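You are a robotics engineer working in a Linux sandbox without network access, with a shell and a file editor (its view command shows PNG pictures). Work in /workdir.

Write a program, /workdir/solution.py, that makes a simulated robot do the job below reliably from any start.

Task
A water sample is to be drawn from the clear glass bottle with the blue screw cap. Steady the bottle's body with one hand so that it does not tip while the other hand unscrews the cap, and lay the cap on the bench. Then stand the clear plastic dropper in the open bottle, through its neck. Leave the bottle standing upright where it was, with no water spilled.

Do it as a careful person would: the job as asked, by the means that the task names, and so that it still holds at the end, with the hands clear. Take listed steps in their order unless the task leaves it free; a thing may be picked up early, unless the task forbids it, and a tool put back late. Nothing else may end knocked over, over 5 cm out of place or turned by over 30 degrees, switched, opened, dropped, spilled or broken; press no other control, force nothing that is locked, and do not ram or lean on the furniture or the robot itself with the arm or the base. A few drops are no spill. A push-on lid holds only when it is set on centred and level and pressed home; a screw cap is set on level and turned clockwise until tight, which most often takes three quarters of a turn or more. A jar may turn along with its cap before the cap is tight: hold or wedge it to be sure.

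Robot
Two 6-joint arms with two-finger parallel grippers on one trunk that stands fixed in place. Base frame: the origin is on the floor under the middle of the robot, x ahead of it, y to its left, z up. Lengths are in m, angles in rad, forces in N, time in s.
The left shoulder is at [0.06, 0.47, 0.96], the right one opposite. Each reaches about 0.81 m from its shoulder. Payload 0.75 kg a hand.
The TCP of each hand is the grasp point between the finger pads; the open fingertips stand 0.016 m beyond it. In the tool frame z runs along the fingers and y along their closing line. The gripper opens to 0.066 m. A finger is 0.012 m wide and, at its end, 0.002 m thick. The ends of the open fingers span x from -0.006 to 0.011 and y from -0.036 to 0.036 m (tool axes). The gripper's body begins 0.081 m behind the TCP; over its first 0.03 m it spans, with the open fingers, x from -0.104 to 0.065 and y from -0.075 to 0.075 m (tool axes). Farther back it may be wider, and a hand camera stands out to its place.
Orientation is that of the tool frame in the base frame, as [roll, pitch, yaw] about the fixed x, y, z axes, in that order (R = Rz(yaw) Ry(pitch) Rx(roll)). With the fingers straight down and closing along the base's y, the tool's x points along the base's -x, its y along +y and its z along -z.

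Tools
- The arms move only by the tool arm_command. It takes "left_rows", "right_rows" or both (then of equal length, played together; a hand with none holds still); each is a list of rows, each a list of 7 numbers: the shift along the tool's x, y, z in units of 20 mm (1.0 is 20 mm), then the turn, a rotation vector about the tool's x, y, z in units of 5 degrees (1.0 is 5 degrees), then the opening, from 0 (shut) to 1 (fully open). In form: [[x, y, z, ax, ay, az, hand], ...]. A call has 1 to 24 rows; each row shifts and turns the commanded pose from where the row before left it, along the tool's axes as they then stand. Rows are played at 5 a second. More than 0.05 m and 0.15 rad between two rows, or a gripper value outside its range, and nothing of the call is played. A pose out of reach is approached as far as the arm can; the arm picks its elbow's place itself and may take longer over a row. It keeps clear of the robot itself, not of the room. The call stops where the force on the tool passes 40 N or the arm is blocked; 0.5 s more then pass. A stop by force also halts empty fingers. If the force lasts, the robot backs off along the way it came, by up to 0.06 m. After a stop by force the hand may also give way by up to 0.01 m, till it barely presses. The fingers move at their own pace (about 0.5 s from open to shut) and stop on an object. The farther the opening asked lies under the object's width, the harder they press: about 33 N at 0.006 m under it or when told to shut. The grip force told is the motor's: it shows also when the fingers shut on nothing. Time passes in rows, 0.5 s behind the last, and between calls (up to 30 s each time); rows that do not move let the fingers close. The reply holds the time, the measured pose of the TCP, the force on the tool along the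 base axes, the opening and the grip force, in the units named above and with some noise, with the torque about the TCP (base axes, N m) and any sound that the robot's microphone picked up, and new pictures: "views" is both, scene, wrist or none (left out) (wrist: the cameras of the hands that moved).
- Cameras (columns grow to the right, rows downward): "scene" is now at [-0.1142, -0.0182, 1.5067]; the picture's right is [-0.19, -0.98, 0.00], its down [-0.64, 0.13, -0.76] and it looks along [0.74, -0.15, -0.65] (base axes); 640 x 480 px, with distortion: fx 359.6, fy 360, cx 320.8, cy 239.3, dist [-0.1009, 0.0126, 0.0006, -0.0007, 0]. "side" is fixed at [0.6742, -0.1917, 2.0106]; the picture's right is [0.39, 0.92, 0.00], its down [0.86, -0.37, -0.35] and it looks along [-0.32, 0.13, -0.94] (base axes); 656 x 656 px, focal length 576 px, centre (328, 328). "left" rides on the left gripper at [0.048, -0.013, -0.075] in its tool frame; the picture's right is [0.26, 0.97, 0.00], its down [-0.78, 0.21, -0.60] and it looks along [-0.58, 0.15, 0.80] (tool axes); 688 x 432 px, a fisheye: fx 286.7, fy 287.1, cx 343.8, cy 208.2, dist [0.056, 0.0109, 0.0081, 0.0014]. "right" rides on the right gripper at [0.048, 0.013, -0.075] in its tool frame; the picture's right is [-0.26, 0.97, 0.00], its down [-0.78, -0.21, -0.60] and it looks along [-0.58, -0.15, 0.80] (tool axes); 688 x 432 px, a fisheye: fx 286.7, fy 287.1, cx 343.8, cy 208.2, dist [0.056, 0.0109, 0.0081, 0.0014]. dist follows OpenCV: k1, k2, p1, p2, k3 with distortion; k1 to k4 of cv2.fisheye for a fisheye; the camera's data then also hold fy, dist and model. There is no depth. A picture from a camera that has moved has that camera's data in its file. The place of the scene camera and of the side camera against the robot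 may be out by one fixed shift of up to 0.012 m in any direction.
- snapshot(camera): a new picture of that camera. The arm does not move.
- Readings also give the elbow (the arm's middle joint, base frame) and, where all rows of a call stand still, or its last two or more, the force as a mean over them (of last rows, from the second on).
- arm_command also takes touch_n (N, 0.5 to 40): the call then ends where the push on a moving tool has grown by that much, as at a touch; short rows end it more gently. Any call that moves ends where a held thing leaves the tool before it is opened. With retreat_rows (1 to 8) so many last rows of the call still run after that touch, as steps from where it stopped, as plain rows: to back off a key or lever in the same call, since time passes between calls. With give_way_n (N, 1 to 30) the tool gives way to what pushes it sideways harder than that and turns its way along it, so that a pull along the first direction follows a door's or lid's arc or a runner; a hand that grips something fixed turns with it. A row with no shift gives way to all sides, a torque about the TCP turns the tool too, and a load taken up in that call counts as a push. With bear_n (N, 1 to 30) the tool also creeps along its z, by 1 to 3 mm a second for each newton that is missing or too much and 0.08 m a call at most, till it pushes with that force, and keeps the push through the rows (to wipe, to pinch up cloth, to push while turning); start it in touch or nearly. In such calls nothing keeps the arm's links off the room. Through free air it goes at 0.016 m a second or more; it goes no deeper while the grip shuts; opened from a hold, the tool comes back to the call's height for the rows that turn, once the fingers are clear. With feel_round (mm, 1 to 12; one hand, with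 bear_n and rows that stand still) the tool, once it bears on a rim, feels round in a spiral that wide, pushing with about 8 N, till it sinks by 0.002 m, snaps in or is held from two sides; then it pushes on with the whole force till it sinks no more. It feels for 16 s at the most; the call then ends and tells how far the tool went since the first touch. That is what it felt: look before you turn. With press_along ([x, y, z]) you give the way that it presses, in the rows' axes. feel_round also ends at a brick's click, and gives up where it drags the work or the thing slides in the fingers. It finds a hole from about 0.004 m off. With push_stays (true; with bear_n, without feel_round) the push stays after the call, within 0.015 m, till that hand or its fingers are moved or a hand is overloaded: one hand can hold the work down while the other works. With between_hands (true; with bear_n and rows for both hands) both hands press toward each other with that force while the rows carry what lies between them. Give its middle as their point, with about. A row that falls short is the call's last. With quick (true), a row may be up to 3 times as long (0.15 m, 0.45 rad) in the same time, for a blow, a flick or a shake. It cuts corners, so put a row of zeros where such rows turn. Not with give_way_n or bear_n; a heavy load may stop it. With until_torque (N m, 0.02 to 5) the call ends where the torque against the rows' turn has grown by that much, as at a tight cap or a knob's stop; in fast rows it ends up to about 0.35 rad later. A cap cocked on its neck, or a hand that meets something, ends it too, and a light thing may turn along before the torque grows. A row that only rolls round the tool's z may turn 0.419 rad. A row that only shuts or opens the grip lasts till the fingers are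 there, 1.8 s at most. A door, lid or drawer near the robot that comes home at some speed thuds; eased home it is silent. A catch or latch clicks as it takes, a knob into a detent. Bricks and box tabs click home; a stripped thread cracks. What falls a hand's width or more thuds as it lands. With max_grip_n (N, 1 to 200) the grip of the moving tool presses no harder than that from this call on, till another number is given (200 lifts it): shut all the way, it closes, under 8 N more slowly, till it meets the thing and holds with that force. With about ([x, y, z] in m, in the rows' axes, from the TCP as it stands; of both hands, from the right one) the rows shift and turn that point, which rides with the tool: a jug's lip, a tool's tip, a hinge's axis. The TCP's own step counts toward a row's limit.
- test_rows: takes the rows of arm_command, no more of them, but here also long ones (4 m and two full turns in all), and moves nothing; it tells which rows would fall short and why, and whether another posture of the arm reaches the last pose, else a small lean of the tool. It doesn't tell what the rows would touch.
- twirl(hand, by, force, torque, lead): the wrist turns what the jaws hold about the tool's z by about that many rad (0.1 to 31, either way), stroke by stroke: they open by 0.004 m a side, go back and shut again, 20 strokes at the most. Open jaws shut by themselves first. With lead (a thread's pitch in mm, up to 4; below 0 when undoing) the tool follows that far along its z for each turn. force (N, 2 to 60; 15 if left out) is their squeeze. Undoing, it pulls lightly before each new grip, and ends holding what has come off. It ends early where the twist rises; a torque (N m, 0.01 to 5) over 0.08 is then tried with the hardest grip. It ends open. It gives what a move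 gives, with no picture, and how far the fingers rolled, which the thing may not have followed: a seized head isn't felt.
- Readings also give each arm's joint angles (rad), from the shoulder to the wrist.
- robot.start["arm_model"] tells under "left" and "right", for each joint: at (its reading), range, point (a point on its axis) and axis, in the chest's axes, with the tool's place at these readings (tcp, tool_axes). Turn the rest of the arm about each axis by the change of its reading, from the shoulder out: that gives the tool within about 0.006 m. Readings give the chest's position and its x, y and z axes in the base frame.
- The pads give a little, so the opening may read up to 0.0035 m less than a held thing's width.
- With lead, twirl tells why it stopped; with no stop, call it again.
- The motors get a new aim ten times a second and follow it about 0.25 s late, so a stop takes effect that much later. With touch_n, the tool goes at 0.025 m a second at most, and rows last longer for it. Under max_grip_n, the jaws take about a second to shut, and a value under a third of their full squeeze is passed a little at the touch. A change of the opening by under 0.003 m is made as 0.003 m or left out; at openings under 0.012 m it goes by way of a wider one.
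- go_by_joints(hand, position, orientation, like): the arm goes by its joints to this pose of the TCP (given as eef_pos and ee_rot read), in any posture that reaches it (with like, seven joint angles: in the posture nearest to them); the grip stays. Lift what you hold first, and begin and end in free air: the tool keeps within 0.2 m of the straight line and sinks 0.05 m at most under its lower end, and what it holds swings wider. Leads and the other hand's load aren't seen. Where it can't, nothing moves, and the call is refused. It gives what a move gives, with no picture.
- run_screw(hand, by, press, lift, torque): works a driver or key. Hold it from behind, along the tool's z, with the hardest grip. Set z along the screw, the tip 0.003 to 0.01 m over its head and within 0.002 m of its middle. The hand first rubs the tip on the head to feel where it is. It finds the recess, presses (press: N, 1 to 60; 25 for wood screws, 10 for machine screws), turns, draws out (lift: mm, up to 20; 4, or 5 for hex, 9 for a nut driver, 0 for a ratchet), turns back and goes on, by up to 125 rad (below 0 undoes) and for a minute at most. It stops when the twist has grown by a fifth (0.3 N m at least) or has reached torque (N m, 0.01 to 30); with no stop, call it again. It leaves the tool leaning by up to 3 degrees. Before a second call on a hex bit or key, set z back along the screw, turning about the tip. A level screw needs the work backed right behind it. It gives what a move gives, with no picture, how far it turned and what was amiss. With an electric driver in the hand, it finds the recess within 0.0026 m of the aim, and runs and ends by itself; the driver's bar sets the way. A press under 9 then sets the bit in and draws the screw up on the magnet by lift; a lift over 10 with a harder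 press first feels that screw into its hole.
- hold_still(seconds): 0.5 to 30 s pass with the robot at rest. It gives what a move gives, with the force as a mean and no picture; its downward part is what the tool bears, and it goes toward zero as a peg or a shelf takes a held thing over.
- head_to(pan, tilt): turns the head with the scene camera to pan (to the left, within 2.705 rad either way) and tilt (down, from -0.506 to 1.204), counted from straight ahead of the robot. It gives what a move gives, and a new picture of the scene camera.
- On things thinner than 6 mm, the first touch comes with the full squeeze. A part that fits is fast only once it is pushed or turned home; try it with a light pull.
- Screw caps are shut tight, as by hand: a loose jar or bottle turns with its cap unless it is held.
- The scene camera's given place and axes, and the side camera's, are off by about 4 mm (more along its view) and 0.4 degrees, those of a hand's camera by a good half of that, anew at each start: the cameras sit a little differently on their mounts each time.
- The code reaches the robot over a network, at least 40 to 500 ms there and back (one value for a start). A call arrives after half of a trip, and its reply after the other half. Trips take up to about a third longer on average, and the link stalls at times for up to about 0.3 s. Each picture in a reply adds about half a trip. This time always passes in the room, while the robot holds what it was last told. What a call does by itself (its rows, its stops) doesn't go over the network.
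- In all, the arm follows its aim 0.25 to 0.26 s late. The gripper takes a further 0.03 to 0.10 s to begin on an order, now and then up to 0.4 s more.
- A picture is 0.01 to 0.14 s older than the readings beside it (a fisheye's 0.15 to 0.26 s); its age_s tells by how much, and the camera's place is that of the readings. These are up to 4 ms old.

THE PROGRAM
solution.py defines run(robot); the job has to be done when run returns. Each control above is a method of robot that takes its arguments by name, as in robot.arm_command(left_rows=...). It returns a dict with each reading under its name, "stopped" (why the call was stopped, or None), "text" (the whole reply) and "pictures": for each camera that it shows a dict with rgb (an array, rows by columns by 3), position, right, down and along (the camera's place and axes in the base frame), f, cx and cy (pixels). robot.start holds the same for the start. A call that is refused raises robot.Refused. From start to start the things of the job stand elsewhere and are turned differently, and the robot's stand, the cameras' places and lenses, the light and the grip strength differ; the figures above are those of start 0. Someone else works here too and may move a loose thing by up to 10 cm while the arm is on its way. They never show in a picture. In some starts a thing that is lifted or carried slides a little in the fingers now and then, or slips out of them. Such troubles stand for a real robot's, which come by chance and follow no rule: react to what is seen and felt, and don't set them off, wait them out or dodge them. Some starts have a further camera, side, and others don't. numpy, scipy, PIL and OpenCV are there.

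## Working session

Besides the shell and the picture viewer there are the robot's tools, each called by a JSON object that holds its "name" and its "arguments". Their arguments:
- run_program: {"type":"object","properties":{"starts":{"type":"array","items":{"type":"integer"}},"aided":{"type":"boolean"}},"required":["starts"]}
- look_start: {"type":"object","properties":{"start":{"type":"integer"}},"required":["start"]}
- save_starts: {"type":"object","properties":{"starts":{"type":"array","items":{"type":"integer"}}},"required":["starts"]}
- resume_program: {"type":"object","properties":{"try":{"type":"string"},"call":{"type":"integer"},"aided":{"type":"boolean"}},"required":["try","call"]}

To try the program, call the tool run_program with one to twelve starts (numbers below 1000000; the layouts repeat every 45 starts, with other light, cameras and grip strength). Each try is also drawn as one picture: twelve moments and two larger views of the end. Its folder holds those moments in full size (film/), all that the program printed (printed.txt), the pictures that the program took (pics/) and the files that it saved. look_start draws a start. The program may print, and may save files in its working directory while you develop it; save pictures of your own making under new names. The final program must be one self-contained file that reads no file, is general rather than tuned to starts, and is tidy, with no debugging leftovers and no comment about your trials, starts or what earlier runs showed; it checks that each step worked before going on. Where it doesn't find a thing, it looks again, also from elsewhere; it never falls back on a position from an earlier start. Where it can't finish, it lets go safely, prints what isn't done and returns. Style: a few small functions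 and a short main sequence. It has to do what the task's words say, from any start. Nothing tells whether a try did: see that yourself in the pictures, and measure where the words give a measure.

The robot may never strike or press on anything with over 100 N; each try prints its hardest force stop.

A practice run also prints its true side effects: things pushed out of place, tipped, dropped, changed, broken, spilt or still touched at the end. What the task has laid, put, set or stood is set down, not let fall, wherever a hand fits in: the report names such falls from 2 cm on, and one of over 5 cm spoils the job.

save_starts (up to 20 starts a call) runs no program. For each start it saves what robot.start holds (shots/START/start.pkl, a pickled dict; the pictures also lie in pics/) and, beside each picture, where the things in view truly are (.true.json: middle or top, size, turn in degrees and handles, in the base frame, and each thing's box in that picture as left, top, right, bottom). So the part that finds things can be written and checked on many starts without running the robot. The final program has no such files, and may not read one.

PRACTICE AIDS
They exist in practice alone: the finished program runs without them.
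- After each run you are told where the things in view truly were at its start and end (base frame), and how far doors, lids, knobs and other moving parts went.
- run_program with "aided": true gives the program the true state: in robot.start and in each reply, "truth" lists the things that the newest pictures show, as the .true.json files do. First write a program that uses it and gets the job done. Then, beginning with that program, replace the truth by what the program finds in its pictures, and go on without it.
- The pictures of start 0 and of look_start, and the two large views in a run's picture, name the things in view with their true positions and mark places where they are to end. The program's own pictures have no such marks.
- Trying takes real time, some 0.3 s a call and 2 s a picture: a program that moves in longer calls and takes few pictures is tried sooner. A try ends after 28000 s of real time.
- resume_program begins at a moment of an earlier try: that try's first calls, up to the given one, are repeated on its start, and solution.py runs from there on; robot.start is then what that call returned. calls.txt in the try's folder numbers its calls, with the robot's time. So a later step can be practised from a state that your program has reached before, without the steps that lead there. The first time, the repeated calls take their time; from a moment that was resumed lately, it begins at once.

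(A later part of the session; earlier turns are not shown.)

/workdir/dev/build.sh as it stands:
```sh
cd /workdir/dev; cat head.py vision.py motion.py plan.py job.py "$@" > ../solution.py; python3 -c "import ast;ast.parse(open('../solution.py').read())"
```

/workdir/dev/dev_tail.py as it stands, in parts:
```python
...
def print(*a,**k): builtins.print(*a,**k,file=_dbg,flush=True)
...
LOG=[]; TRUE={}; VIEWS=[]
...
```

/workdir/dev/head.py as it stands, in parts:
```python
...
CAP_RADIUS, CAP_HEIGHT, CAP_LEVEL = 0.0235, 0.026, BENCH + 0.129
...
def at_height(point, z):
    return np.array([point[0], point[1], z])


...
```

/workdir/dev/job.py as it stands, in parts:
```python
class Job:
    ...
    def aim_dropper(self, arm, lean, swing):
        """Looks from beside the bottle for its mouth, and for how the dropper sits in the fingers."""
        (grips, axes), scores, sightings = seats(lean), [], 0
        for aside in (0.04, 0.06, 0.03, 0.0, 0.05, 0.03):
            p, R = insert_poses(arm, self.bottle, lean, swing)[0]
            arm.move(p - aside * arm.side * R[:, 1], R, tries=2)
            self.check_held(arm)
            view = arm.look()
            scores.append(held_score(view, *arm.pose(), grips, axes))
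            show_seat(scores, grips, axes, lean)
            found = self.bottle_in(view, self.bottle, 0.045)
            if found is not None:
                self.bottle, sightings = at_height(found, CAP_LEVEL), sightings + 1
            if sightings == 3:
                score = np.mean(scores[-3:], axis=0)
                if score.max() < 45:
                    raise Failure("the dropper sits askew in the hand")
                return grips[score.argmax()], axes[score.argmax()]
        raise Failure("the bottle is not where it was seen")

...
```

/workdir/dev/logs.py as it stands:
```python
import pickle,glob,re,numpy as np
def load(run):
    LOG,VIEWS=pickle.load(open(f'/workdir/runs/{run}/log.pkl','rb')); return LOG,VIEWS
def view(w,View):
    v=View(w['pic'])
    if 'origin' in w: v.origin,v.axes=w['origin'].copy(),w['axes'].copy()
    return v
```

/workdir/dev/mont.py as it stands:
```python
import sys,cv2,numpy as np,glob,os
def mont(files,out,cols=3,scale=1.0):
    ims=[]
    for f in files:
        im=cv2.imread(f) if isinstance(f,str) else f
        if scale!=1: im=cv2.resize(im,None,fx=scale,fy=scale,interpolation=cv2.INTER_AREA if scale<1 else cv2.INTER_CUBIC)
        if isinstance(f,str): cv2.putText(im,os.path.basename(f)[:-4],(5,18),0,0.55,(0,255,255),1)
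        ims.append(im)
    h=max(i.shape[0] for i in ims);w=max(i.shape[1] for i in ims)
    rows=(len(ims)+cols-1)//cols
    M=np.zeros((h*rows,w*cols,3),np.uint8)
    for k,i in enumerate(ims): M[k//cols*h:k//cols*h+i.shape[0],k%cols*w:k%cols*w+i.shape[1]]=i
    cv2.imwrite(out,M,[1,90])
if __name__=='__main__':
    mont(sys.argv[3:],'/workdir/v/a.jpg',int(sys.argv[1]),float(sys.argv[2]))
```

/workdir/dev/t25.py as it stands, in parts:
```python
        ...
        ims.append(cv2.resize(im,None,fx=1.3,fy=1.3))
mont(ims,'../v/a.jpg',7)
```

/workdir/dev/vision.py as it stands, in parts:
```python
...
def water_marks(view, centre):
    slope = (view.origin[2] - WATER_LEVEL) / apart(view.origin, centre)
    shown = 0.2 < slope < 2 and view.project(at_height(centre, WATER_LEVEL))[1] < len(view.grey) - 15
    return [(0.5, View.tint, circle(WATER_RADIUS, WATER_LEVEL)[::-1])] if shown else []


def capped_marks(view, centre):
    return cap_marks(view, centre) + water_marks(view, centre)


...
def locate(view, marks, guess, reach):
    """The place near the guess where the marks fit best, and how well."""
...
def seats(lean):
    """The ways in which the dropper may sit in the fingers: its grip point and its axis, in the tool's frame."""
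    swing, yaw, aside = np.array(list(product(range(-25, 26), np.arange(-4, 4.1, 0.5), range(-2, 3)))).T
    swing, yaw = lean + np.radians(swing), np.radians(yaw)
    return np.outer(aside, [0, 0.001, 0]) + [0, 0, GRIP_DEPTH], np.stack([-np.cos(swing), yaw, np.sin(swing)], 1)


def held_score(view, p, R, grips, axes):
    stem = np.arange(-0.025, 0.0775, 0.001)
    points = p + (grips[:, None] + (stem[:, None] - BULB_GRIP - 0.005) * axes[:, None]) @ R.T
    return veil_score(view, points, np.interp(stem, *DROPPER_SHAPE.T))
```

```bash
cd /workdir/runs; for s in 0 2 5 6 8 9 10 11 12 14; do echo "== $s"; grep -h "score\|FAIL" 013_start$s/dbg.txt | head -7 | tr '\n' ' '; echo; done; cat 013_start7/dbg.txt | cut -c1-200 | tail -60
```

```text
== 0
   bottle score 0.79 [ 0.576 -0.102  1.038]    dropper score 0.54    bottle score 0.79 [ 0.57  -0.1    1.038]    bottle score 0.65 [ 0.567 -0.104  1.038]    bottle score 0.42 [ 0.561 -0.104  1.04 ] FAILURE the bottle is not where it was seen    bottle score 0.79 [ 0.576 -0.102  1.038] 
== 2
   bottle score 0.78 [ 0.587 -0.128  1.038]    dropper score 0.47    bottle score 0.79 [ 0.571 -0.107  1.036]    bottle score 0.66 [ 0.569 -0.107  1.041]    bottle score 0.42 [ 0.563 -0.108  1.038] FAILURE the bottle is not where it was seen    bottle score 0.79 [ 0.587 -0.128  1.038] 
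== 5
   bottle score 0.68 [ 0.603 -0.111  1.039]    dropper score 0.50    bottle score 0.72 [ 0.598 -0.107  1.038]    bottle score 0.60 [ 0.6   -0.107  1.038]    bottle score 0.44 [ 0.586 -0.112  1.039] FAILURE the bottle is not where it was seen    bottle score 0.70 [ 0.602 -0.111  1.039] 
== 6
   bottle score 0.69 [ 0.516 -0.038  1.038]    dropper score 0.53    bottle score 0.80 [ 0.493 -0.032  1.036]    bottle score 0.68 [ 0.495 -0.029  1.038]    bottle score 0.43 [ 0.486 -0.033  1.042] FAILURE the bottle is not where it was seen    bottle score 0.68 [ 0.517 -0.038  1.038] 
== 8
   bottle score 0.78 [0.536 0.082 1.038]    dropper score 0.55    bottle score 0.74 [0.525 0.069 1.035]    bottle score 0.65 [0.525 0.067 1.037]    bottle score 0.41 [0.519 0.072 1.046] FAILURE the bottle is not where it was seen    bottle score 0.78 [0.537 0.082 1.038] 
== 9
   bottle score 0.76 [ 0.608 -0.126  1.039]    dropper score 0.52    bottle score 0.75 [ 0.588 -0.131  1.039]    bottle score 0.63 [ 0.593 -0.129  1.037]    bottle score 0.44 [ 0.579 -0.132  1.042] FAILURE the bottle is not where it was seen    bottle score 0.77 [ 0.608 -0.126  1.039] 
== 10
   bottle score 0.79 [ 0.452 -0.034  1.038]    dropper score 0.47    bottle score 0.70 [ 0.458 -0.056  1.045]    bottle score 0.57 [ 0.453 -0.048  1.039]    bottle score 0.44 [ 0.449 -0.039  1.035] FAILURE the bottle is not where it was seen    bottle score 0.79 [ 0.452 -0.034  1.039] 
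== 11
   bottle score 0.81 [ 0.593 -0.103  1.038]    dropper score 0.65    bottle score 0.78 [ 0.587 -0.108  1.037]    bottle score 0.66 [ 0.588 -0.108  1.038]    bottle score 0.42 [ 0.58  -0.113  1.042] FAILURE the bottle is not where it was seen    bottle score 0.81 [ 0.593 -0.103  1.038] 
== 12
   bottle score 0.72 [ 0.499 -0.22   1.038]    dropper score 0.54    bottle score 0.75 [ 0.483 -0.207  1.038]    bottle score 0.62 [ 0.487 -0.207  1.041]    bottle score 0.45 [ 0.476 -0.211  1.04 ] FAILURE the bottle is not where it was seen    bottle score 0.72 [ 0.498 -0.22   1.038] 
== 14
   bottle score 0.78 [ 0.428 -0.116  1.039]    dropper score 0.67    bottle score 0.67 [ 0.435 -0.127  1.039]    bottle score 0.52 [ 0.43  -0.127  1.041]    bottle score 0.44 [ 0.429 -0.12   1.041] FAILURE the bottle is not where it was seen    bottle score 0.79 [ 0.428 -0.116  1.039] 
[75] l mv [0.356 0.229 1.101] err [-0.6  0.6  1.2] [-0.2 -0.2 -0.2] w 0.066 F [  1   0 -10] b [ 4 -9 -2 -7 -4  1] t 165.7
[76]   l grip 0.066 -> 0.066
[77] l travel [0.299 0.471 1.164]  w 0.066 F [12 -2  8] b [-1 -3  5 -1 -2 -3] t 170.5
      dq [ 5. -6. -7. -6. -2.  4.]
   bottle score 0.58 [ 0.405 -0.003  1.039]
   dropper score 0.62
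[79]   dropper (array([ 0.292, -0.13 ,  0.916]), 12) dropper [0.295, -0.122, 0.917] yaw 11.0 tilt 0;
pick 0.2287558389456719 right (-0.064, 0.35, 0, 0)
[80] r travel [ 0.263 -0.171  1.1  ]  w 0.066 F [ -8 -14  -9] b [ -5 -12  -2   9 -10   0] t 180.3
      dq [ 11.   8. -11. -13.  15.  -1.]
   dropper score 0.64
[81]   dropper (array([ 0.298, -0.11 ,  0.916]), 9) dropper [0.295, -0.122, 0.917] yaw 11.0 tilt 0;
[82] r travel [ 0.2   -0.181  1.094]  w 0.066 F [1 2 9] b [ -8 -18   1   9  -7  -6] t 186.5
      dq [ 3.  6. -3. -0. -2.  6.]
[83] r mv [ 0.212 -0.125  0.983] err [ 0.9 -0.9  1.1] [ 0.   0.  -0.1] w 0.066 F [1 2 8] b [ -5 -16   1   8 -10  -4] t 189.3
   dropper score 0.72
[84]   dropper (array([ 0.3  , -0.118,  0.916]), 12) dropper [0.295, -0.122, 0.917] yaw 11.0 tilt 0;
[85]   r grip 0.036 -> 0.036
[86] r mv [ 0.235 -0.133  0.937] err [ 0.8 -0.7  0. ] [ 0.3  0.2 -0.2] w 0.036 F [-1  4  7] b [  0 -12  -2   4  -5  -2] t 193.9
[87] r mv [ 0.234 -0.132  0.934] err [-0.6 -0.4  0.2] [-0.1 -0.   0.1] w 0.036 F [1 3 7] b [  0 -12  -2   4  -5  -2] t 195.1
[88] r mv [ 0.233 -0.132  0.931] err [-0.8 -0.4 -0.4] [-0.5  0.1  0.1] w 0.036 F [-2  0  6] b [  0 -12  -2   4  -5  -2] t 196.3
[89] r mv [ 0.234 -0.132  0.928] err [ 0.2  0.1 -0.6] [-0.3  0.1  0.1] w 0.036 F [0 3 8] b [  0 -12  -2   4  -5  -2] t 197.6
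[90] r mv [ 0.235 -0.132  0.927] err [ 0.3 -0.2  1.2] [-0.2  0.  -0. ] w 0.0364 F [ 0  5 14] b [  0 -12  -2   4  -5  -2] t 198.7
[92]   r grip 0.000 -> 0.0116
[93]      ~~ dropper [0.295, -0.122, 0.918] -> [0.295, -0.123, 0.955] 12.0 1
[93] r mv [ 0.234 -0.133  0.965] err [-0.6 -0.7 -0.6] [-0.2  0.1 -0.1] w 0.0116 F [ 1 -1 -9] b [  0 -13  -3   5  -9  -5] t 203.7
[94]      ~~ dropper [0.295, -0.123, 0.955] -> [0.261, -0.184, 1.089] 13.0 1
[94] r mv [ 0.2   -0.194  1.099] err [-2.1 -0.2  3.3] [ 0.4 -0.4  0.3] w 0.0116 F [  2   0 -10] b [-10  -5  -1   8 -11  -8] t 206.7
[95]      ~~ dropper [0.261, -0.184, 1.089] -> [0.272, -0.089, 1.279] 104.0 56
[96]      ~~ dropper [0.272, -0.089, 1.279] -> [0.396, 0.007, 1.153] 176.0 87
[96] r travel [ 0.4   -0.004  1.219]  w 0.0116 F [ -8 -16  -8] b [ -6 -20  -3   2 -10   0] t 217.7
      dq [-4. 16.  2.  7. -2. -8.]
[97]      ~~ dropper [0.396, 0.007, 1.153] -> [0.417, -0.028, 1.168] 149.0 89
[98] r mv [ 0.42  -0.041  1.228] err [ 0.9  0.1 -0.8] [-0.1 -0.3 -0.1] w 0.0116 F [1 0 5] b [ -6 -20   0  15  -4  -8] t 220.9
      SEAT  | pivot 3 yaw 0.5 aside -1 score 48 | pivot 3 yaw 0.5 aside -1 score 48
   bottle score 0.81 [0.4   0.011 1.036]
[100]      ~~ dropper [0.417, -0.028, 1.163] -> [0.435, -0.042, 1.167] -161.0 89
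[100] r mv [ 0.427 -0.042  1.228] err [-0.2  0.6 -1.6] [-0.1  0.3  0.2] w 0.0116 F [-11 -14 -10] b [ -5 -20   0   2  -5   2] t 224.2
      SEAT  | pivot 2 yaw 0.0 aside 0 score 64 | pivot 2 yaw 0.0 aside 0 score 54
   bottle score 0.44 [0.398 0.009 1.041]
[102]      ~~ dropper [0.435, -0.042, 1.167] -> [0.417, -0.02, 1.168] -153.0 89
[102] r mv [ 0.407 -0.02   1.229] err [-0.3 -0.  -0.2] [-0.1  0.3 -0.3] w 0.0116 F [ -8 -18 -11] b [ -7 -22   5   2 -15   0] t 227.2
      SEAT  | pivot 2 yaw 1.0 aside -2 score 50 | pivot 2 yaw 0.0 aside 0 score 50
   bottle score 0.82 [0.399 0.01  1.038]
[104]      ~~ dropper [0.417, -0.02, 1.168] -> [0.4, 0.004, 1.147] -147.0 88
[104] r mv [0.392 0.005 1.209] err [ 0.7 -0.4 -0.8] [-0.  -0.1  0.1] w 0.0116 F [ -7 -18 -11] b [ -5 -21   1   2 -10   1] t 230.7
      TIP [-3. -3. 24.] BULB [  1.  -1. 153.] dropper [0.4, 0.004, 1.147] yaw -147.0 tilt 88; lab bottle [0.401, 0.006, 0.978] yaw -27.0 tilt 0;
[106]      ~~ dropper [0.4, 0.004, 1.147] -> [0.398, 0.006, 1.078] -154.0 87
[106] r mv [0.391 0.006 1.14 ] err [-0.9  0.6  0.6] [0.3 0.3 0.1] w 0.0116 F [0 3 8] b [ -5 -20   2  -7  -8   4] t 234.9
      TIP [ -7.  -3. -45.] BULB [-1.  0. 84.] dropper [0.398, 0.005, 1.078] yaw -153.0 tilt 87; lab bottle [0.401, 0.006, 0.978] yaw -27.0 tilt 0;
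[108]      ~~ dropper [0.398, 0.005, 1.078] -> [0.399, 0.006, 1.004] -147.0 87
[108] r mv [0.392 0.006 1.067] err [ 0.1  0.4 -0.5] [0.1 0.  0.2] w 0.0116 F [0 3 7] b [ -5 -20   1  -4  -2   2] t 239.0
      TIP [  -5.   -2. -119.] BULB [ 0.  1. 10.] dropper [0.399, 0.006, 1.004] yaw -147.0 tilt 87; lab bottle [0.401, 0.006, 0.978] yaw -27.0 tilt 0;
[110]      ~~ dropper [0.399, 0.006, 1.004] -> [0.402, 0.008, 0.993] -148.0 83
[110]   r grip 0.040 -> 0.0398
[111] r mv [ 0.369 -0.012  1.12 ] err [ 0.2 -1.7  0.9] [-0.3  0.  -0.1] w 0.0398 F [ 2  0 -7] b [ -4 -16   1 -14  -7  15] t 244.1
[112]   r grip 0.066 -> 0.0656
[114] r mv [ 0.347 -0.025  1.211] err [0.8 1.2 1.2] [ 0.1 -0.5 -0.2] w 0.0656 F [  1  -1 -10] b [ -6 -21   6   2  -7   4] t 248.8
[117] r travel [ 0.283 -0.454  1.163]  w 0.0656 F [2 1 7] b [-7 -9 -1  1 -5 -3] t 257.7
      dq [  1. -12.   7.   1.  -2.   7.]
```

```bash
cd /workdir/dev && cat > show.py <<'EOF'
import sys
from logs import *
from mont import mont
import cv2
cols,scale=int(sys.argv[1]),float(sys.argv[2]); ims=[]
for a in sys.argv[3:]:
    run,ns=a.split(':'); LOG,V=load(run)
    for n in ns.split(','):
        w=[w for w in V if w['n']==int(n)][0] if n[0]!='v' else V[int(n[1:])]
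        im=np.ascontiguousarray(w['pic']['rgb'][:,:,::-1]); cv2.putText(im,f"{run} {w['n']} {w['cam']}",(5,18),0,0.6,(0,255,255),2); ims.append(im)
mont(ims,'../v/a.jpg',cols,scale)
EOF
python3 show.py 3 0.95 013_start0:v4 013_start7:99,101,103,113,115 013_start13:v-3,v-2,v-1
```

```text
(no output)
```

View /workdir/v/a.jpg

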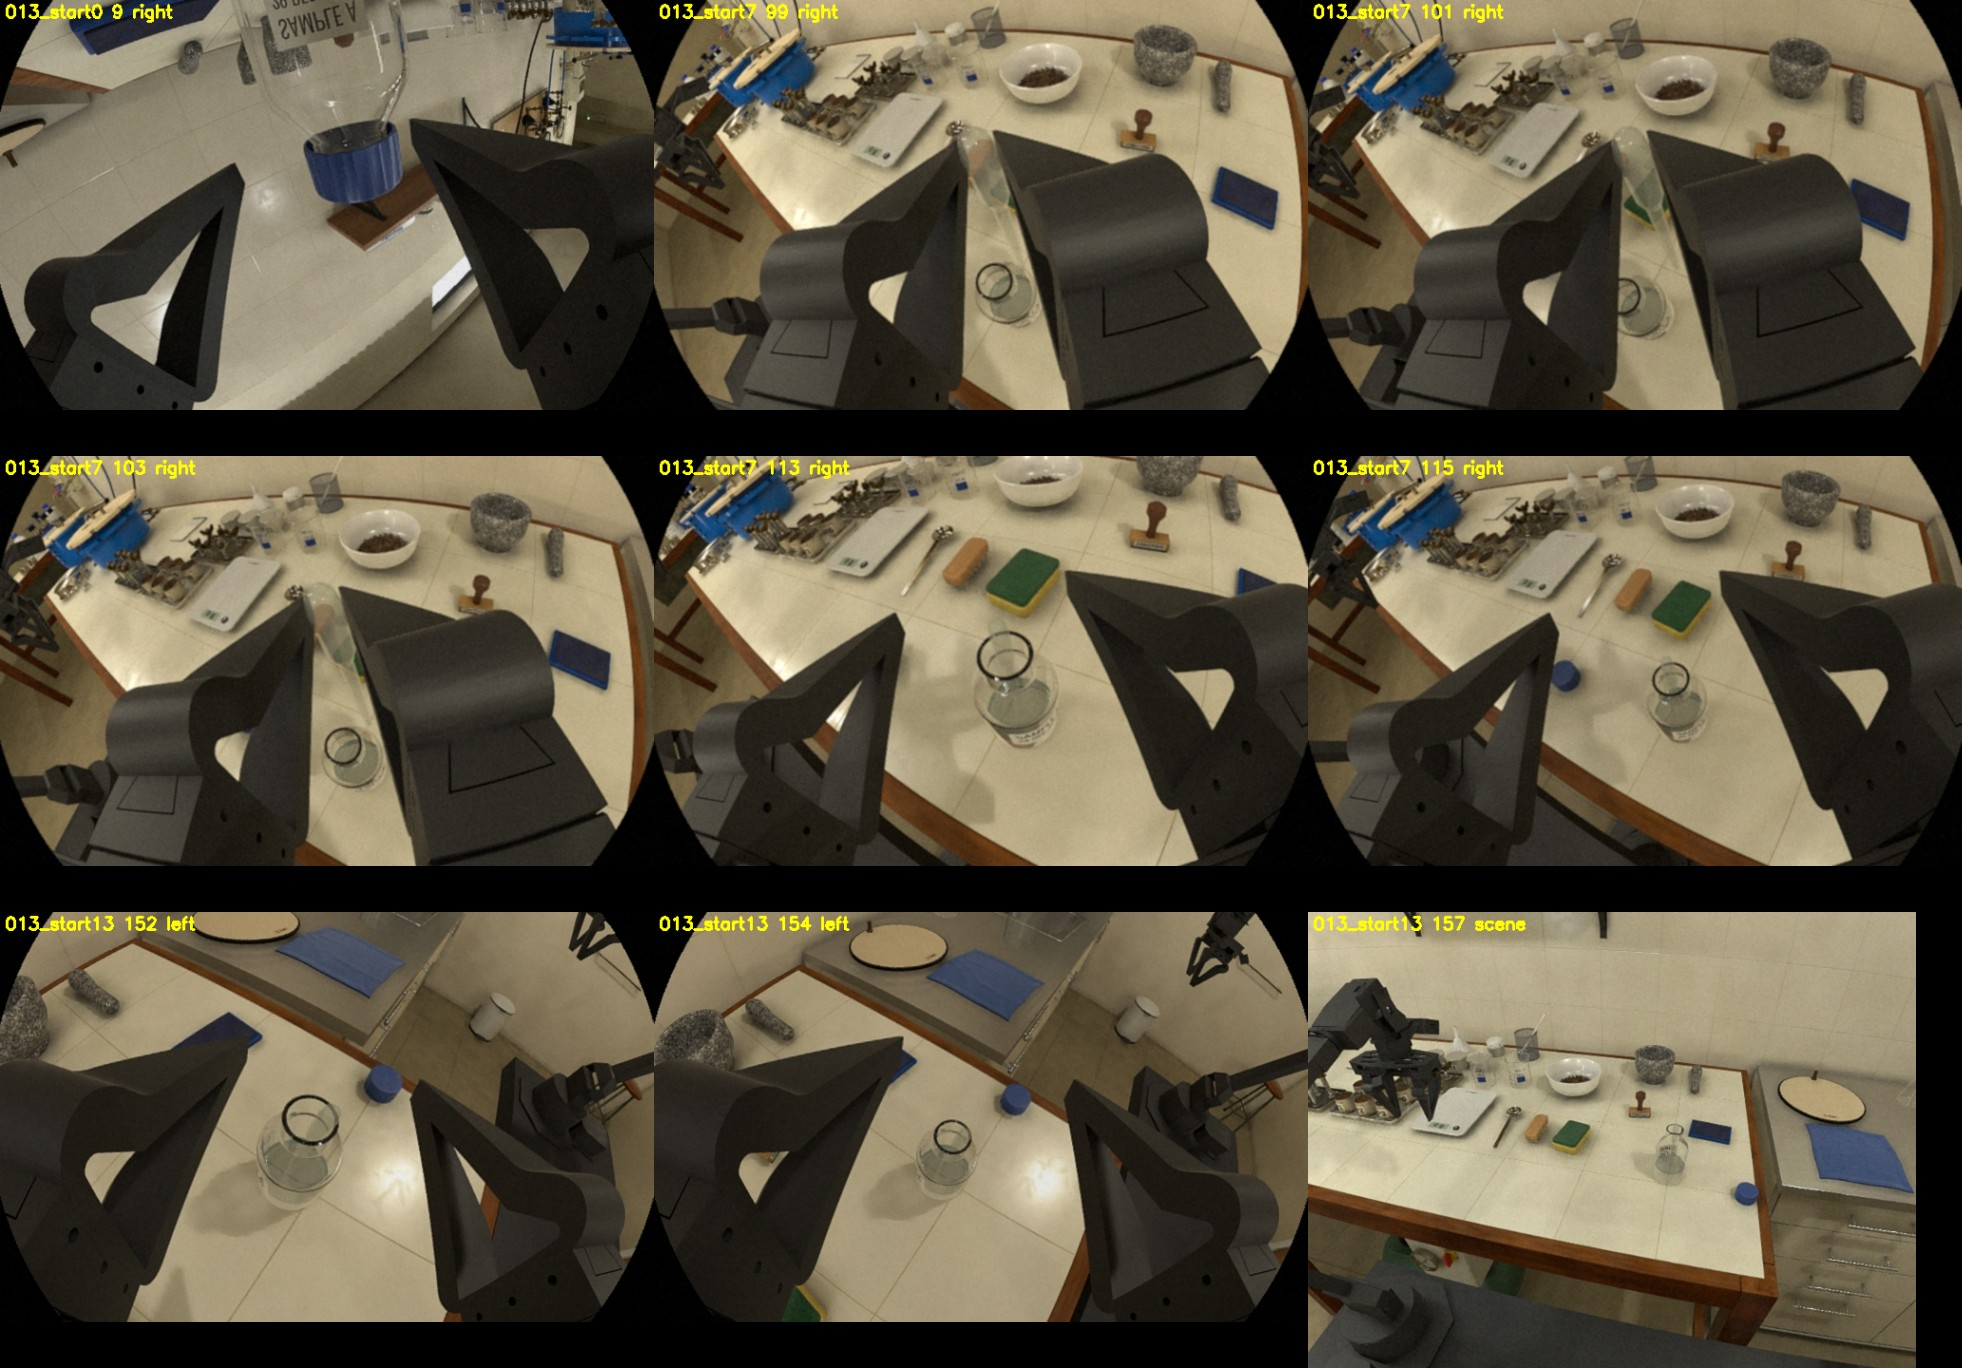

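```bash
cd /workdir/dev && sed -i 's/shown = 0.2 < slope < 2 and view.project(at_height(centre, WATER_LEVEL))\[1\] < len(view.grey) - 15/shown = 0.2 < slope < 2 and 15 < view.project(at_height(centre, WATER_LEVEL))[1] < len(view.grey) - 15/' vision.py && cat > t29.py <<'EOF'
exec(''.join(open(f).read() for f in 'head.py vision.py motion.py plan.py'.split()))
from logs import *
np.set_printoptions(precision=3,suppress=True)
for s in (0,2,5,6,7,8,9,10,11,12,13,14):
    LOG,V=load(f'013_start{s}'); o=[]
    for w in V[2:5]:
        v=view(w,View); b=at_height(w['known']['lab bottle']['centre'],CAP_LEVEL); c,sc=locate(v,capped_marks,b,0.025)
        o.append('%.2f %s n%d'%(sc,np.round((c-b)*1e3),len(capped_marks(v,c))))
    print(s,o)
for run,ns in (('013_start7',(113,115)),('013_start13',(152,154))):
    LOG,V=load(run)
    for w in V:
        if w['n'] in ns: print('null',held_score(view(w,View),*w['pose'],*seats(0.3)).max())
EOF
python3 t29.py; grep -n "SEAT\|TIP\|FAIL\|STOP\|REACH\|pick\|lay\|fetch" ../runs/013_start13/dbg.txt | cut -c1-170
```

```text
0 ['0.79 [ 7. 10. -1.] n2', '0.86 [2. 5. 0.] n1', '0.63 [-3.  6.  0.] n1']
2 ['0.79 [ 1. 12. -3.] n2', '0.87 [-2. 11.  2.] n1', '0.63 [-6. 11. -1.] n1']
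5 ['0.72 [16.  0. -0.] n2', '0.60 [19.  1. -1.] n2', '0.66 [ 5. -5. -0.] n1']
6 ['0.80 [-2.  4. -3.] n2', '0.86 [-2.  5. -0.] n1', '0.65 [-8.  3.  3.] n1']
7 ['0.74 [ 6. 11. -1.] n2', '0.85 [ 5. 11.  2.] n1', '0.65 [1. 4. 6.] n1']
8 ['0.74 [ 4. -6. -4.] n2', '0.82 [ 0. -5. -1.] n1', '0.62 [-2. -2.  6.] n1']
9 ['0.75 [10. -3. -0.] n2', '0.85 [ 8. -4.  0.] n1', '0.66 [ 1. -4.  3.] n1']
10 ['0.70 [  7. -16.   6.] n2', '0.84 [ 0. -6.  1.] n1', '0.66 [-3. -0. -4.] n1']
11 ['0.78 [ 0.  6. -2.] n2', '0.85 [-2.  5.  0.] n1', '0.63 [-7.  2.  2.] n1']
12 ['0.75 [-1.  8. -2.] n2', '0.87 [0. 6. 3.] n1', '0.67 [-8.  4.  0.] n1']
13 ['0.80 [ 2. -8. -1.] n2', '0.85 [-3. -8.  2.] n1', '0.66 [-5. -6. -2.] n1']
14 ['0.67 [ 5. -9. -1.] n2', '0.74 [-1. -8.  2.] n1', '0.67 [-1. -3.  2.] n1']
null 13.616992559633893
null 9.867402501679123
null 21.69916610962919
null 14.860927606869081
14:FAILURE the bottle is not where it was seen
93:pick 0.2199902408992339 left (-0.064, 0.35, 0, 0)
117:      SEAT  | pivot 6 yaw 1.5 aside -2 score 33 | pivot 6 yaw 1.5 aside -2 score 33
121:      SEAT  | pivot 6 yaw 1.5 aside -2 score 38 | pivot 6 yaw 1.5 aside -2 score 36
125:      SEAT  | pivot 6 yaw 1.5 aside -2 score 38 | pivot 6 yaw 1.5 aside -2 score 37
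127:FAILURE the dropper sits askew in the hand
146:pick 0.21624225984157913 left (-0.064, 0.35, 0, 0)
174:      SEAT  | pivot 2 yaw 1.0 aside -2 score 52 | pivot 2 yaw 1.0 aside -2 score 52
177:      SEAT  | pivot 2 yaw 0.5 aside -1 score 53 | pivot 2 yaw 1.0 aside -2 score 52
181:      SEAT  | pivot 3 yaw 1.0 aside -2 score 51 | pivot 2 yaw 1.0 aside -2 score 52
185:      TIP [-0.  3. 21.] BULB [  2.  -4. 150.] dropper [0.502, 0.023, 1.144] yaw 111.0 tilt 87; lab bottle [0.501, 0.024, 0.978] yaw 120.0 tilt 0;
188:      TIP [  1.   2. -47.] BULB [ 1. -3. 82.] dropper [0.502, 0.023, 1.076] yaw 94.0 tilt 88; lab bottle [0.501, 0.024, 0.978] yaw 120.0 tilt 0;
191:      TIP [   5.    4. -119.] BULB [ 5. -1. 10.] dropper [0.506, 0.025, 1.004] yaw 85.0 tilt 88; lab bottle [0.501, 0.024, 0.978] yaw 120.0 tilt 0;
```

```bash
cd /workdir/dev && sed -i 's/if score.max() < 45:/if score.max() < 22:/' job.py && sh build.sh dev_tail.py
```

```text
(no output)
```

{"name": "run_program", "arguments": {"starts": [0,2,5,6,8,9,10,11,12,14,15,16], "aided": true}}

```text
start 0: the program ran to its end; ended at 88 s after 33 calls; force stops 0; side effects: lab bottle tipped; lab bottle was pushed out of place; picture: runs/014_start0/film.png
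truly, at the start (base frame, m): lab bottle middle [0.563, -0.11, 0.978], turned 121.0 degrees; dropper middle [0.458, -0.015, 0.917], turned 115.0 degrees; bench scale tare button middle [0.534, 0.495, 0.929], slid to -0.0 (shut 0.0, open 0.002); sampling spoon middle [0.586, 0.374, 0.914], turned 5.0 degrees; bench scale middle [0.62, 0.55, 0.919], turned -90.0 degrees; nail brush middle [0.58, 0.28, 0.927], turned 0.0 degrees
truly, at the end (base frame, m): lab bottle middle [0.543, -0.316, 0.941], turned 19.0 degrees; dropper middle [0.458, -0.015, 0.917], turned 115.0 degrees; cap middle [0.498, -0.356, 0.93], turned 19.0 degrees; bench scale tare button middle [0.534, 0.495, 0.929], slid to -0.0 (shut 0.0, open 0.002); sampling spoon middle [0.586, 0.374, 0.914], turned 5.0 degrees; bench scale middle [0.62, 0.55, 0.919], turned -90.0 degrees; nail brush middle [0.58, 0.28, 0.927], turned 0.0 degrees; soil core middle [0.562, 0.742, 0.939], turned -91.0 degrees
truly, parts that move: bench scale tare button slides from 0 (shut) to 2 (open) mm: -0 at the start, -0 to -0 on the way, -0 at the end

start 2: the program ran to its end; ended at 96 s after 40 calls; force stops 0; side effects: lab bottle tipped; lab bottle was pushed out of place; picture: runs/014_start2/film.png
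truly, at the start (base frame, m): lab bottle middle [0.569, -0.119, 0.978], turned 94.0 degrees; dropper middle [0.499, -0.015, 0.917], turned 24.0 degrees; bench scale tare button middle [0.534, 0.395, 0.929], slid to -0.0 (shut 0.0, open 0.002); soil core middle [0.562, 0.642, 0.939], turned -91.0 degrees; bench scale middle [0.62, 0.45, 0.919], turned -90.0 degrees; soil core middle [0.562, 0.72, 0.939], turned -98.0 degrees; soil core middle [0.638, 0.642, 0.939], turned -70.0 degrees; sampling spoon middle [0.586, 0.274, 0.914], turned 5.0 degrees
truly, at the end (base frame, m): lab bottle middle [0.522, -0.331, 0.945], turned 123.0 degrees; dropper middle [0.499, -0.015, 0.917], turned 24.0 degrees; cap middle [0.471, -0.364, 0.945], turned 123.0 degrees; bench scale tare button middle [0.534, 0.395, 0.929], slid to -0.0 (shut 0.0, open 0.002); soil core middle [0.562, 0.642, 0.939], turned -91.0 degrees; bench scale middle [0.62, 0.45, 0.919], turned -90.0 degrees; soil core middle [0.562, 0.72, 0.939], turned -98.0 degrees; sampling spoon middle [0.586, 0.274, 0.914], turned 5.0 degrees; soil core middle [0.638, 0.642, 0.939], turned -70.0 degrees
truly, parts that move: bench scale tare button slides from 0 (shut) to 2 (open) mm: -0 at the start, -0 to -0 on the way, -0 at the end

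start 5: the program ran to its end; ended at 563 s after 262 calls; force stops 0; side effects: none; picture: runs/014_start5/film.png
truly, at the start (base frame, m): lab bottle middle [0.581, -0.107, 0.978], turned -24.0 degrees; dropper middle [0.428, 0.096, 0.917], turned 117.0 degrees; bench scale tare button middle [0.534, 0.495, 0.929], slid to -0.0 (shut 0.0, open 0.002); sampling spoon middle [0.586, 0.374, 0.914], turned 5.0 degrees; bench scale middle [0.62, 0.55, 0.919], turned -90.0 degrees; nail brush middle [0.58, 0.28, 0.927], turned 0.0 degrees; soil core middle [0.562, 0.742, 0.939], turned -91.0 degrees
truly, at the end (base frame, m): lab bottle middle [0.478, -0.175, 0.978], turned -26.0 degrees; dropper middle [0.413, 0.101, 0.917], turned 94.0 degrees; bench scale tare button middle [0.534, 0.495, 0.929], slid to -0.0 (shut 0.0, open 0.002); bench scale middle [0.62, 0.55, 0.919], turned -90.0 degrees; sampling spoon middle [0.586, 0.374, 0.914], turned 5.0 degrees; nail brush middle [0.58, 0.28, 0.927], turned 0.0 degrees; soil core middle [0.562, 0.742, 0.939], turned -91.0 degrees
truly, parts that move: bench scale tare button slides from 0 (shut) to 2 (open) mm: -0 at the start, -0 to -0 on the way, -0 at the end

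start 6: the program ran to its end; ended at 218 s after 110 calls; force stops 0; side effects: none; picture: runs/014_start6/film.png
truly, at the start (base frame, m): lab bottle middle [0.494, -0.036, 0.978], turned -178.0 degrees; dropper middle [0.373, -0.026, 0.917], turned -66.0 degrees; bench scale tare button middle [0.534, 0.545, 0.929], slid to -0.0 (shut 0.0, open 0.002); nail brush middle [0.58, 0.33, 0.927], turned 0.0 degrees; sampling spoon middle [0.586, 0.424, 0.914], turned 5.0 degrees; bench scale middle [0.62, 0.6, 0.919], turned -90.0 degrees; sponge middle [0.57, 0.23, 0.926]
truly, at the end (base frame, m): lab bottle middle [0.484, -0.023, 0.978], turned -178.0 degrees; dropper middle [0.487, -0.027, 0.993], turned 113.0 degrees; bench scale tare button middle [0.534, 0.545, 0.929], slid to -0.0 (shut 0.0, open 0.002); nail brush middle [0.58, 0.33, 0.927], turned 0.0 degrees; cap middle [0.482, 0.214, 0.923], turned -135.0 degrees; sampling spoon middle [0.586, 0.424, 0.914], turned 5.0 degrees; bench scale middle [0.62, 0.6, 0.919], turned -90.0 degrees; sponge middle [0.57, 0.23, 0.926]
truly, parts that move: bench scale tare button slides from 0 (shut) to 2 (open) mm: -0 at the start, -0 to -0 on the way, -0 at the end

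start 8: the program ran to its end; ended at 228 s after 108 calls; force stops 0; side effects: none; picture: runs/014_start8/film.png
truly, at the start (base frame, m): lab bottle middle [0.521, 0.074, 0.978], turned 135.0 degrees; dropper middle [0.376, 0.081, 0.917], turned 50.0 degrees; bench scale tare button middle [0.584, 0.495, 0.929], slid to -0.0 (shut 0.0, open 0.002); nail brush middle [0.63, 0.28, 0.927], turned 0.0 degrees; sampling spoon middle [0.636, 0.374, 0.914], turned 5.0 degrees; bench scale middle [0.67, 0.55, 0.919], turned -90.0 degrees
truly, at the end (base frame, m): lab bottle middle [0.514, 0.068, 0.978], turned 134.0 degrees; dropper middle [0.51, 0.069, 0.992], turned -11.0 degrees; cap middle [0.512, -0.227, 0.923], turned -110.0 degrees; sampling spoon middle [0.636, 0.374, 0.914], turned 5.0 degrees; nail brush middle [0.63, 0.28, 0.927], turned 0.0 degrees; bench scale middle [0.67, 0.55, 0.919], turned -90.0 degrees
truly, parts that move: bench scale tare button slides from 0 (shut) to 2 (open) mm: -0 at the start, -0 to -0 on the way, -0 at the end

start 9: the program ran to its end; ended at 223 s after 117 calls; force stops 0; side effects: none; picture: runs/014_start9/film.png
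truly, at the start (base frame, m): lab bottle middle [0.578, -0.128, 0.978], turned 83.0 degrees; dropper middle [0.413, -0.124, 0.917], turned -61.0 degrees; bench scale tare button middle [0.534, 0.495, 0.929], slid to -0.0 (shut 0.0, open 0.002); sampling spoon middle [0.586, 0.374, 0.914], turned 5.0 degrees; bench scale middle [0.62, 0.55, 0.919], turned -90.0 degrees; nail brush middle [0.58, 0.28, 0.927], turned 0.0 degrees; soil core middle [0.562, 0.742, 0.939], turned -91.0 degrees
truly, at the end (base frame, m): lab bottle middle [0.573, -0.124, 0.978], turned 78.0 degrees; dropper middle [0.577, -0.126, 0.992], turned 176.0 degrees; bench scale tare button middle [0.534, 0.495, 0.929], slid to -0.0 (shut 0.0, open 0.002); cap middle [0.405, 0.214, 0.923], turned 131.0 degrees; sampling spoon middle [0.586, 0.374, 0.914], turned 5.0 degrees; bench scale middle [0.62, 0.55, 0.919], turned -90.0 degrees; nail brush middle [0.58, 0.28, 0.927], turned 0.0 degrees; soil core middle [0.562, 0.742, 0.939], turned -91.0 degrees
truly, parts that move: bench scale tare button slides from 0 (shut) to 2 (open) mm: -0 at the start, -0 to -0 on the way, -0 at the end

start 10: the program ran to its end; ended at 186 s after 89 calls; force stops 0; side effects: none; picture: runs/014_start10/film.png
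truly, at the start (base frame, m): lab bottle middle [0.451, -0.039, 0.978], turned 29.0 degrees; dropper middle [0.447, -0.224, 0.917], turned -136.0 degrees; bench scale tare button middle [0.584, 0.495, 0.929], slid to -0.0 (shut 0.0, open 0.002); nail brush middle [0.63, 0.28, 0.927], turned 0.0 degrees; sampling spoon middle [0.636, 0.374, 0.914], turned 5.0 degrees; bench scale middle [0.67, 0.55, 0.919], turned -90.0 degrees
truly, at the end (base frame, m): lab bottle middle [0.448, -0.038, 0.978], turned 27.0 degrees; dropper middle [0.447, -0.224, 0.917], turned -136.0 degrees; bench scale tare button middle [0.584, 0.495, 0.929], slid to -0.0 (shut 0.0, open 0.002); cap middle [0.55, -0.244, 0.923], turned 132.0 degrees; nail brush middle [0.63, 0.28, 0.927], turned 0.0 degrees; sampling spoon middle [0.636, 0.374, 0.914], turned 5.0 degrees; bench scale middle [0.67, 0.55, 0.919], turned -90.0 degrees
truly, parts that move: bench scale tare button slides from 0 (shut) to 2 (open) mm: -0 at the start, -0 to -0 on the way, -0 at the end

start 11: the program ran to its end; ended at 86 s after 35 calls; force stops 0; side effects: lab bottle tipped; lab bottle was pushed out of place; picture: runs/014_start11/film.png
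truly, at the start (base frame, m): lab bottle middle [0.587, -0.114, 0.978], turned 128.0 degrees; dropper middle [0.358, 0.05, 0.917], turned 34.0 degrees; bench scale tare button middle [0.584, 0.345, 0.929], slid to -0.0 (shut 0.0, open 0.002); soil core middle [0.612, 0.592, 0.939], turned -91.0 degrees; soil core middle [0.612, 0.67, 0.939], turned -98.0 degrees; bench scale middle [0.67, 0.4, 0.919], turned -90.0 degrees
truly, at the end (base frame, m): lab bottle middle [0.398, -0.164, 0.945], turned 129.0 degrees; dropper middle [0.358, 0.05, 0.917], turned 34.0 degrees; cap middle [0.351, -0.202, 0.945], turned 129.0 degrees; soil core middle [0.612, 0.592, 0.939], turned -91.0 degrees; soil core middle [0.612, 0.67, 0.939], turned -98.0 degrees
truly, parts that move: bench scale tare button slides from 0 (shut) to 2 (open) mm: -0 at the start, -0 to -0 on the way, -0 at the end

start 12: the program ran to its end; ended at 281 s after 121 calls; force stops 0; side effects: none; picture: runs/014_start12/film.png
truly, at the start (base frame, m): lab bottle middle [0.484, -0.215, 0.978], turned -138.0 degrees; dropper middle [0.317, -0.165, 0.917], turned 62.0 degrees; bench scale tare button middle [0.534, 0.445, 0.929], slid to -0.0 (shut 0.0, open 0.002); cap middle [0.484, -0.215, 1.039], turned -138.0 degrees; bench scale middle [0.62, 0.5, 0.919], turned -90.0 degrees; soil core middle [0.562, 0.692, 0.939], turned -91.0 degrees; sampling spoon middle [0.586, 0.324, 0.914], turned 5.0 degrees; nail brush middle [0.58, 0.23, 0.927], turned 0.0 degrees
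truly, at the end (base frame, m): lab bottle middle [0.475, -0.211, 0.978], turned -134.0 degrees; dropper middle [0.473, -0.213, 0.992], turned 23.0 degrees; bench scale tare button middle [0.534, 0.445, 0.929], slid to -0.0 (shut 0.0, open 0.002); cap middle [0.437, 0.182, 0.923], turned -83.0 degrees; bench scale middle [0.62, 0.5, 0.919], turned -90.0 degrees; soil core middle [0.562, 0.692, 0.939], turned -91.0 degrees; sampling spoon middle [0.586, 0.324, 0.914], turned 5.0 degrees; nail brush middle [0.58, 0.23, 0.927], turned 0.0 degrees
truly, parts that move: bench scale tare button slides from 0 (shut) to 2 (open) mm: -0 at the start, -0 to -0 on the way, -0 at the end

start 14: the program ran to its end; ended at 201 s after 105 calls; force stops 0; side effects: none; picture: runs/014_start14/film.png
truly, at the start (base frame, m): lab bottle middle [0.43, -0.117, 0.978], turned -125.0 degrees; dropper middle [0.281, 0.016, 0.917], turned -71.0 degrees; bench scale tare button middle [0.534, 0.545, 0.929], slid to -0.0 (shut 0.0, open 0.002); nail brush middle [0.58, 0.33, 0.927], turned 0.0 degrees; cap middle [0.43, -0.117, 1.039], turned -125.0 degrees; sampling spoon middle [0.586, 0.424, 0.914], turned 5.0 degrees; bench scale middle [0.62, 0.6, 0.919], turned -90.0 degrees; sponge middle [0.57, 0.23, 0.926]
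truly, at the end (base frame, m): lab bottle middle [0.41, -0.12, 0.978], turned -129.0 degrees; dropper middle [0.409, -0.118, 0.992], turned -52.0 degrees; bench scale tare button middle [0.534, 0.545, 0.929], slid to -0.0 (shut 0.0, open 0.002); nail brush middle [0.58, 0.33, 0.927], turned 0.0 degrees; sampling spoon middle [0.586, 0.424, 0.914], turned 5.0 degrees; bench scale middle [0.62, 0.6, 0.919], turned -90.0 degrees; sponge middle [0.57, 0.23, 0.926]; cap middle [0.518, -0.181, 0.923], turned 17.0 degrees
truly, parts that move: bench scale tare button slides from 0 (shut) to 2 (open) mm: -0 at the start, -0 to -0 on the way, -0 at the end

start 15: the program ran to its end; ended at 237 s after 117 calls; force stops 0; side effects: none; picture: runs/014_start15/film.png
truly, at the start (base frame, m): lab bottle middle [0.432, -0.058, 0.978], turned -152.0 degrees; dropper middle [0.33, 0.051, 0.917], turned -11.0 degrees; bench scale tare button middle [0.534, 0.495, 0.929], slid to -0.0 (shut 0.0, open 0.002); sampling spoon middle [0.586, 0.374, 0.914], turned 5.0 degrees; bench scale middle [0.62, 0.55, 0.919], turned -90.0 degrees; nail brush middle [0.58, 0.28, 0.927], turned 0.0 degrees; soil core middle [0.562, 0.742, 0.939], turned -91.0 degrees; cap middle [0.432, -0.058, 1.039], turned -152.0 degrees
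truly, at the end (base frame, m): lab bottle middle [0.413, -0.065, 0.978], turned -159.0 degrees; dropper middle [0.41, -0.065, 0.992], turned -69.0 degrees; bench scale tare button middle [0.534, 0.495, 0.929], slid to -0.0 (shut 0.0, open 0.002); sampling spoon middle [0.586, 0.374, 0.914], turned 5.0 degrees; bench scale middle [0.62, 0.55, 0.919], turned -90.0 degrees; nail brush middle [0.58, 0.28, 0.927], turned 0.0 degrees; cap middle [0.48, -0.164, 0.923], turned -26.0 degrees; soil core middle [0.562, 0.742, 0.939], turned -91.0 degrees
truly, parts that move: bench scale tare button slides from 0 (shut) to 2 (open) mm: -0 at the start, -0 to -0 on the way, -0 at the end

start 16: the program ran to its end; ended at 279 s after 136 calls; force stops 0; side effects: none; picture: runs/014_start16/film.png
truly, at the start (base frame, m): lab bottle middle [0.563, -0.066, 0.978], turned -125.0 degrees; dropper middle [0.431, 0.083, 0.917], turned 93.0 degrees; bench scale tare button middle [0.584, 0.545, 0.929], slid to -0.0 (shut 0.0, open 0.002); nail brush middle [0.63, 0.33, 0.927], turned 0.0 degrees; sampling spoon middle [0.636, 0.424, 0.914], turned 5.0 degrees
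truly, at the end (base frame, m): lab bottle middle [0.553, -0.074, 0.978], turned -122.0 degrees; dropper middle [0.556, -0.072, 0.993], turned -159.0 degrees; bench scale tare button middle [0.584, 0.545, 0.929], slid to -0.0 (shut 0.0, open 0.002); cap middle [0.53, -0.201, 0.923], turned -5.0 degrees; nail brush middle [0.63, 0.33, 0.927], turned 0.0 degrees; sampling spoon middle [0.636, 0.424, 0.914], turned 5.0 degrees
truly, parts that move: bench scale tare button slides from 0 (shut) to 2 (open) mm: -0 at the start, -0 to -0 on the way, -0 at the end
```

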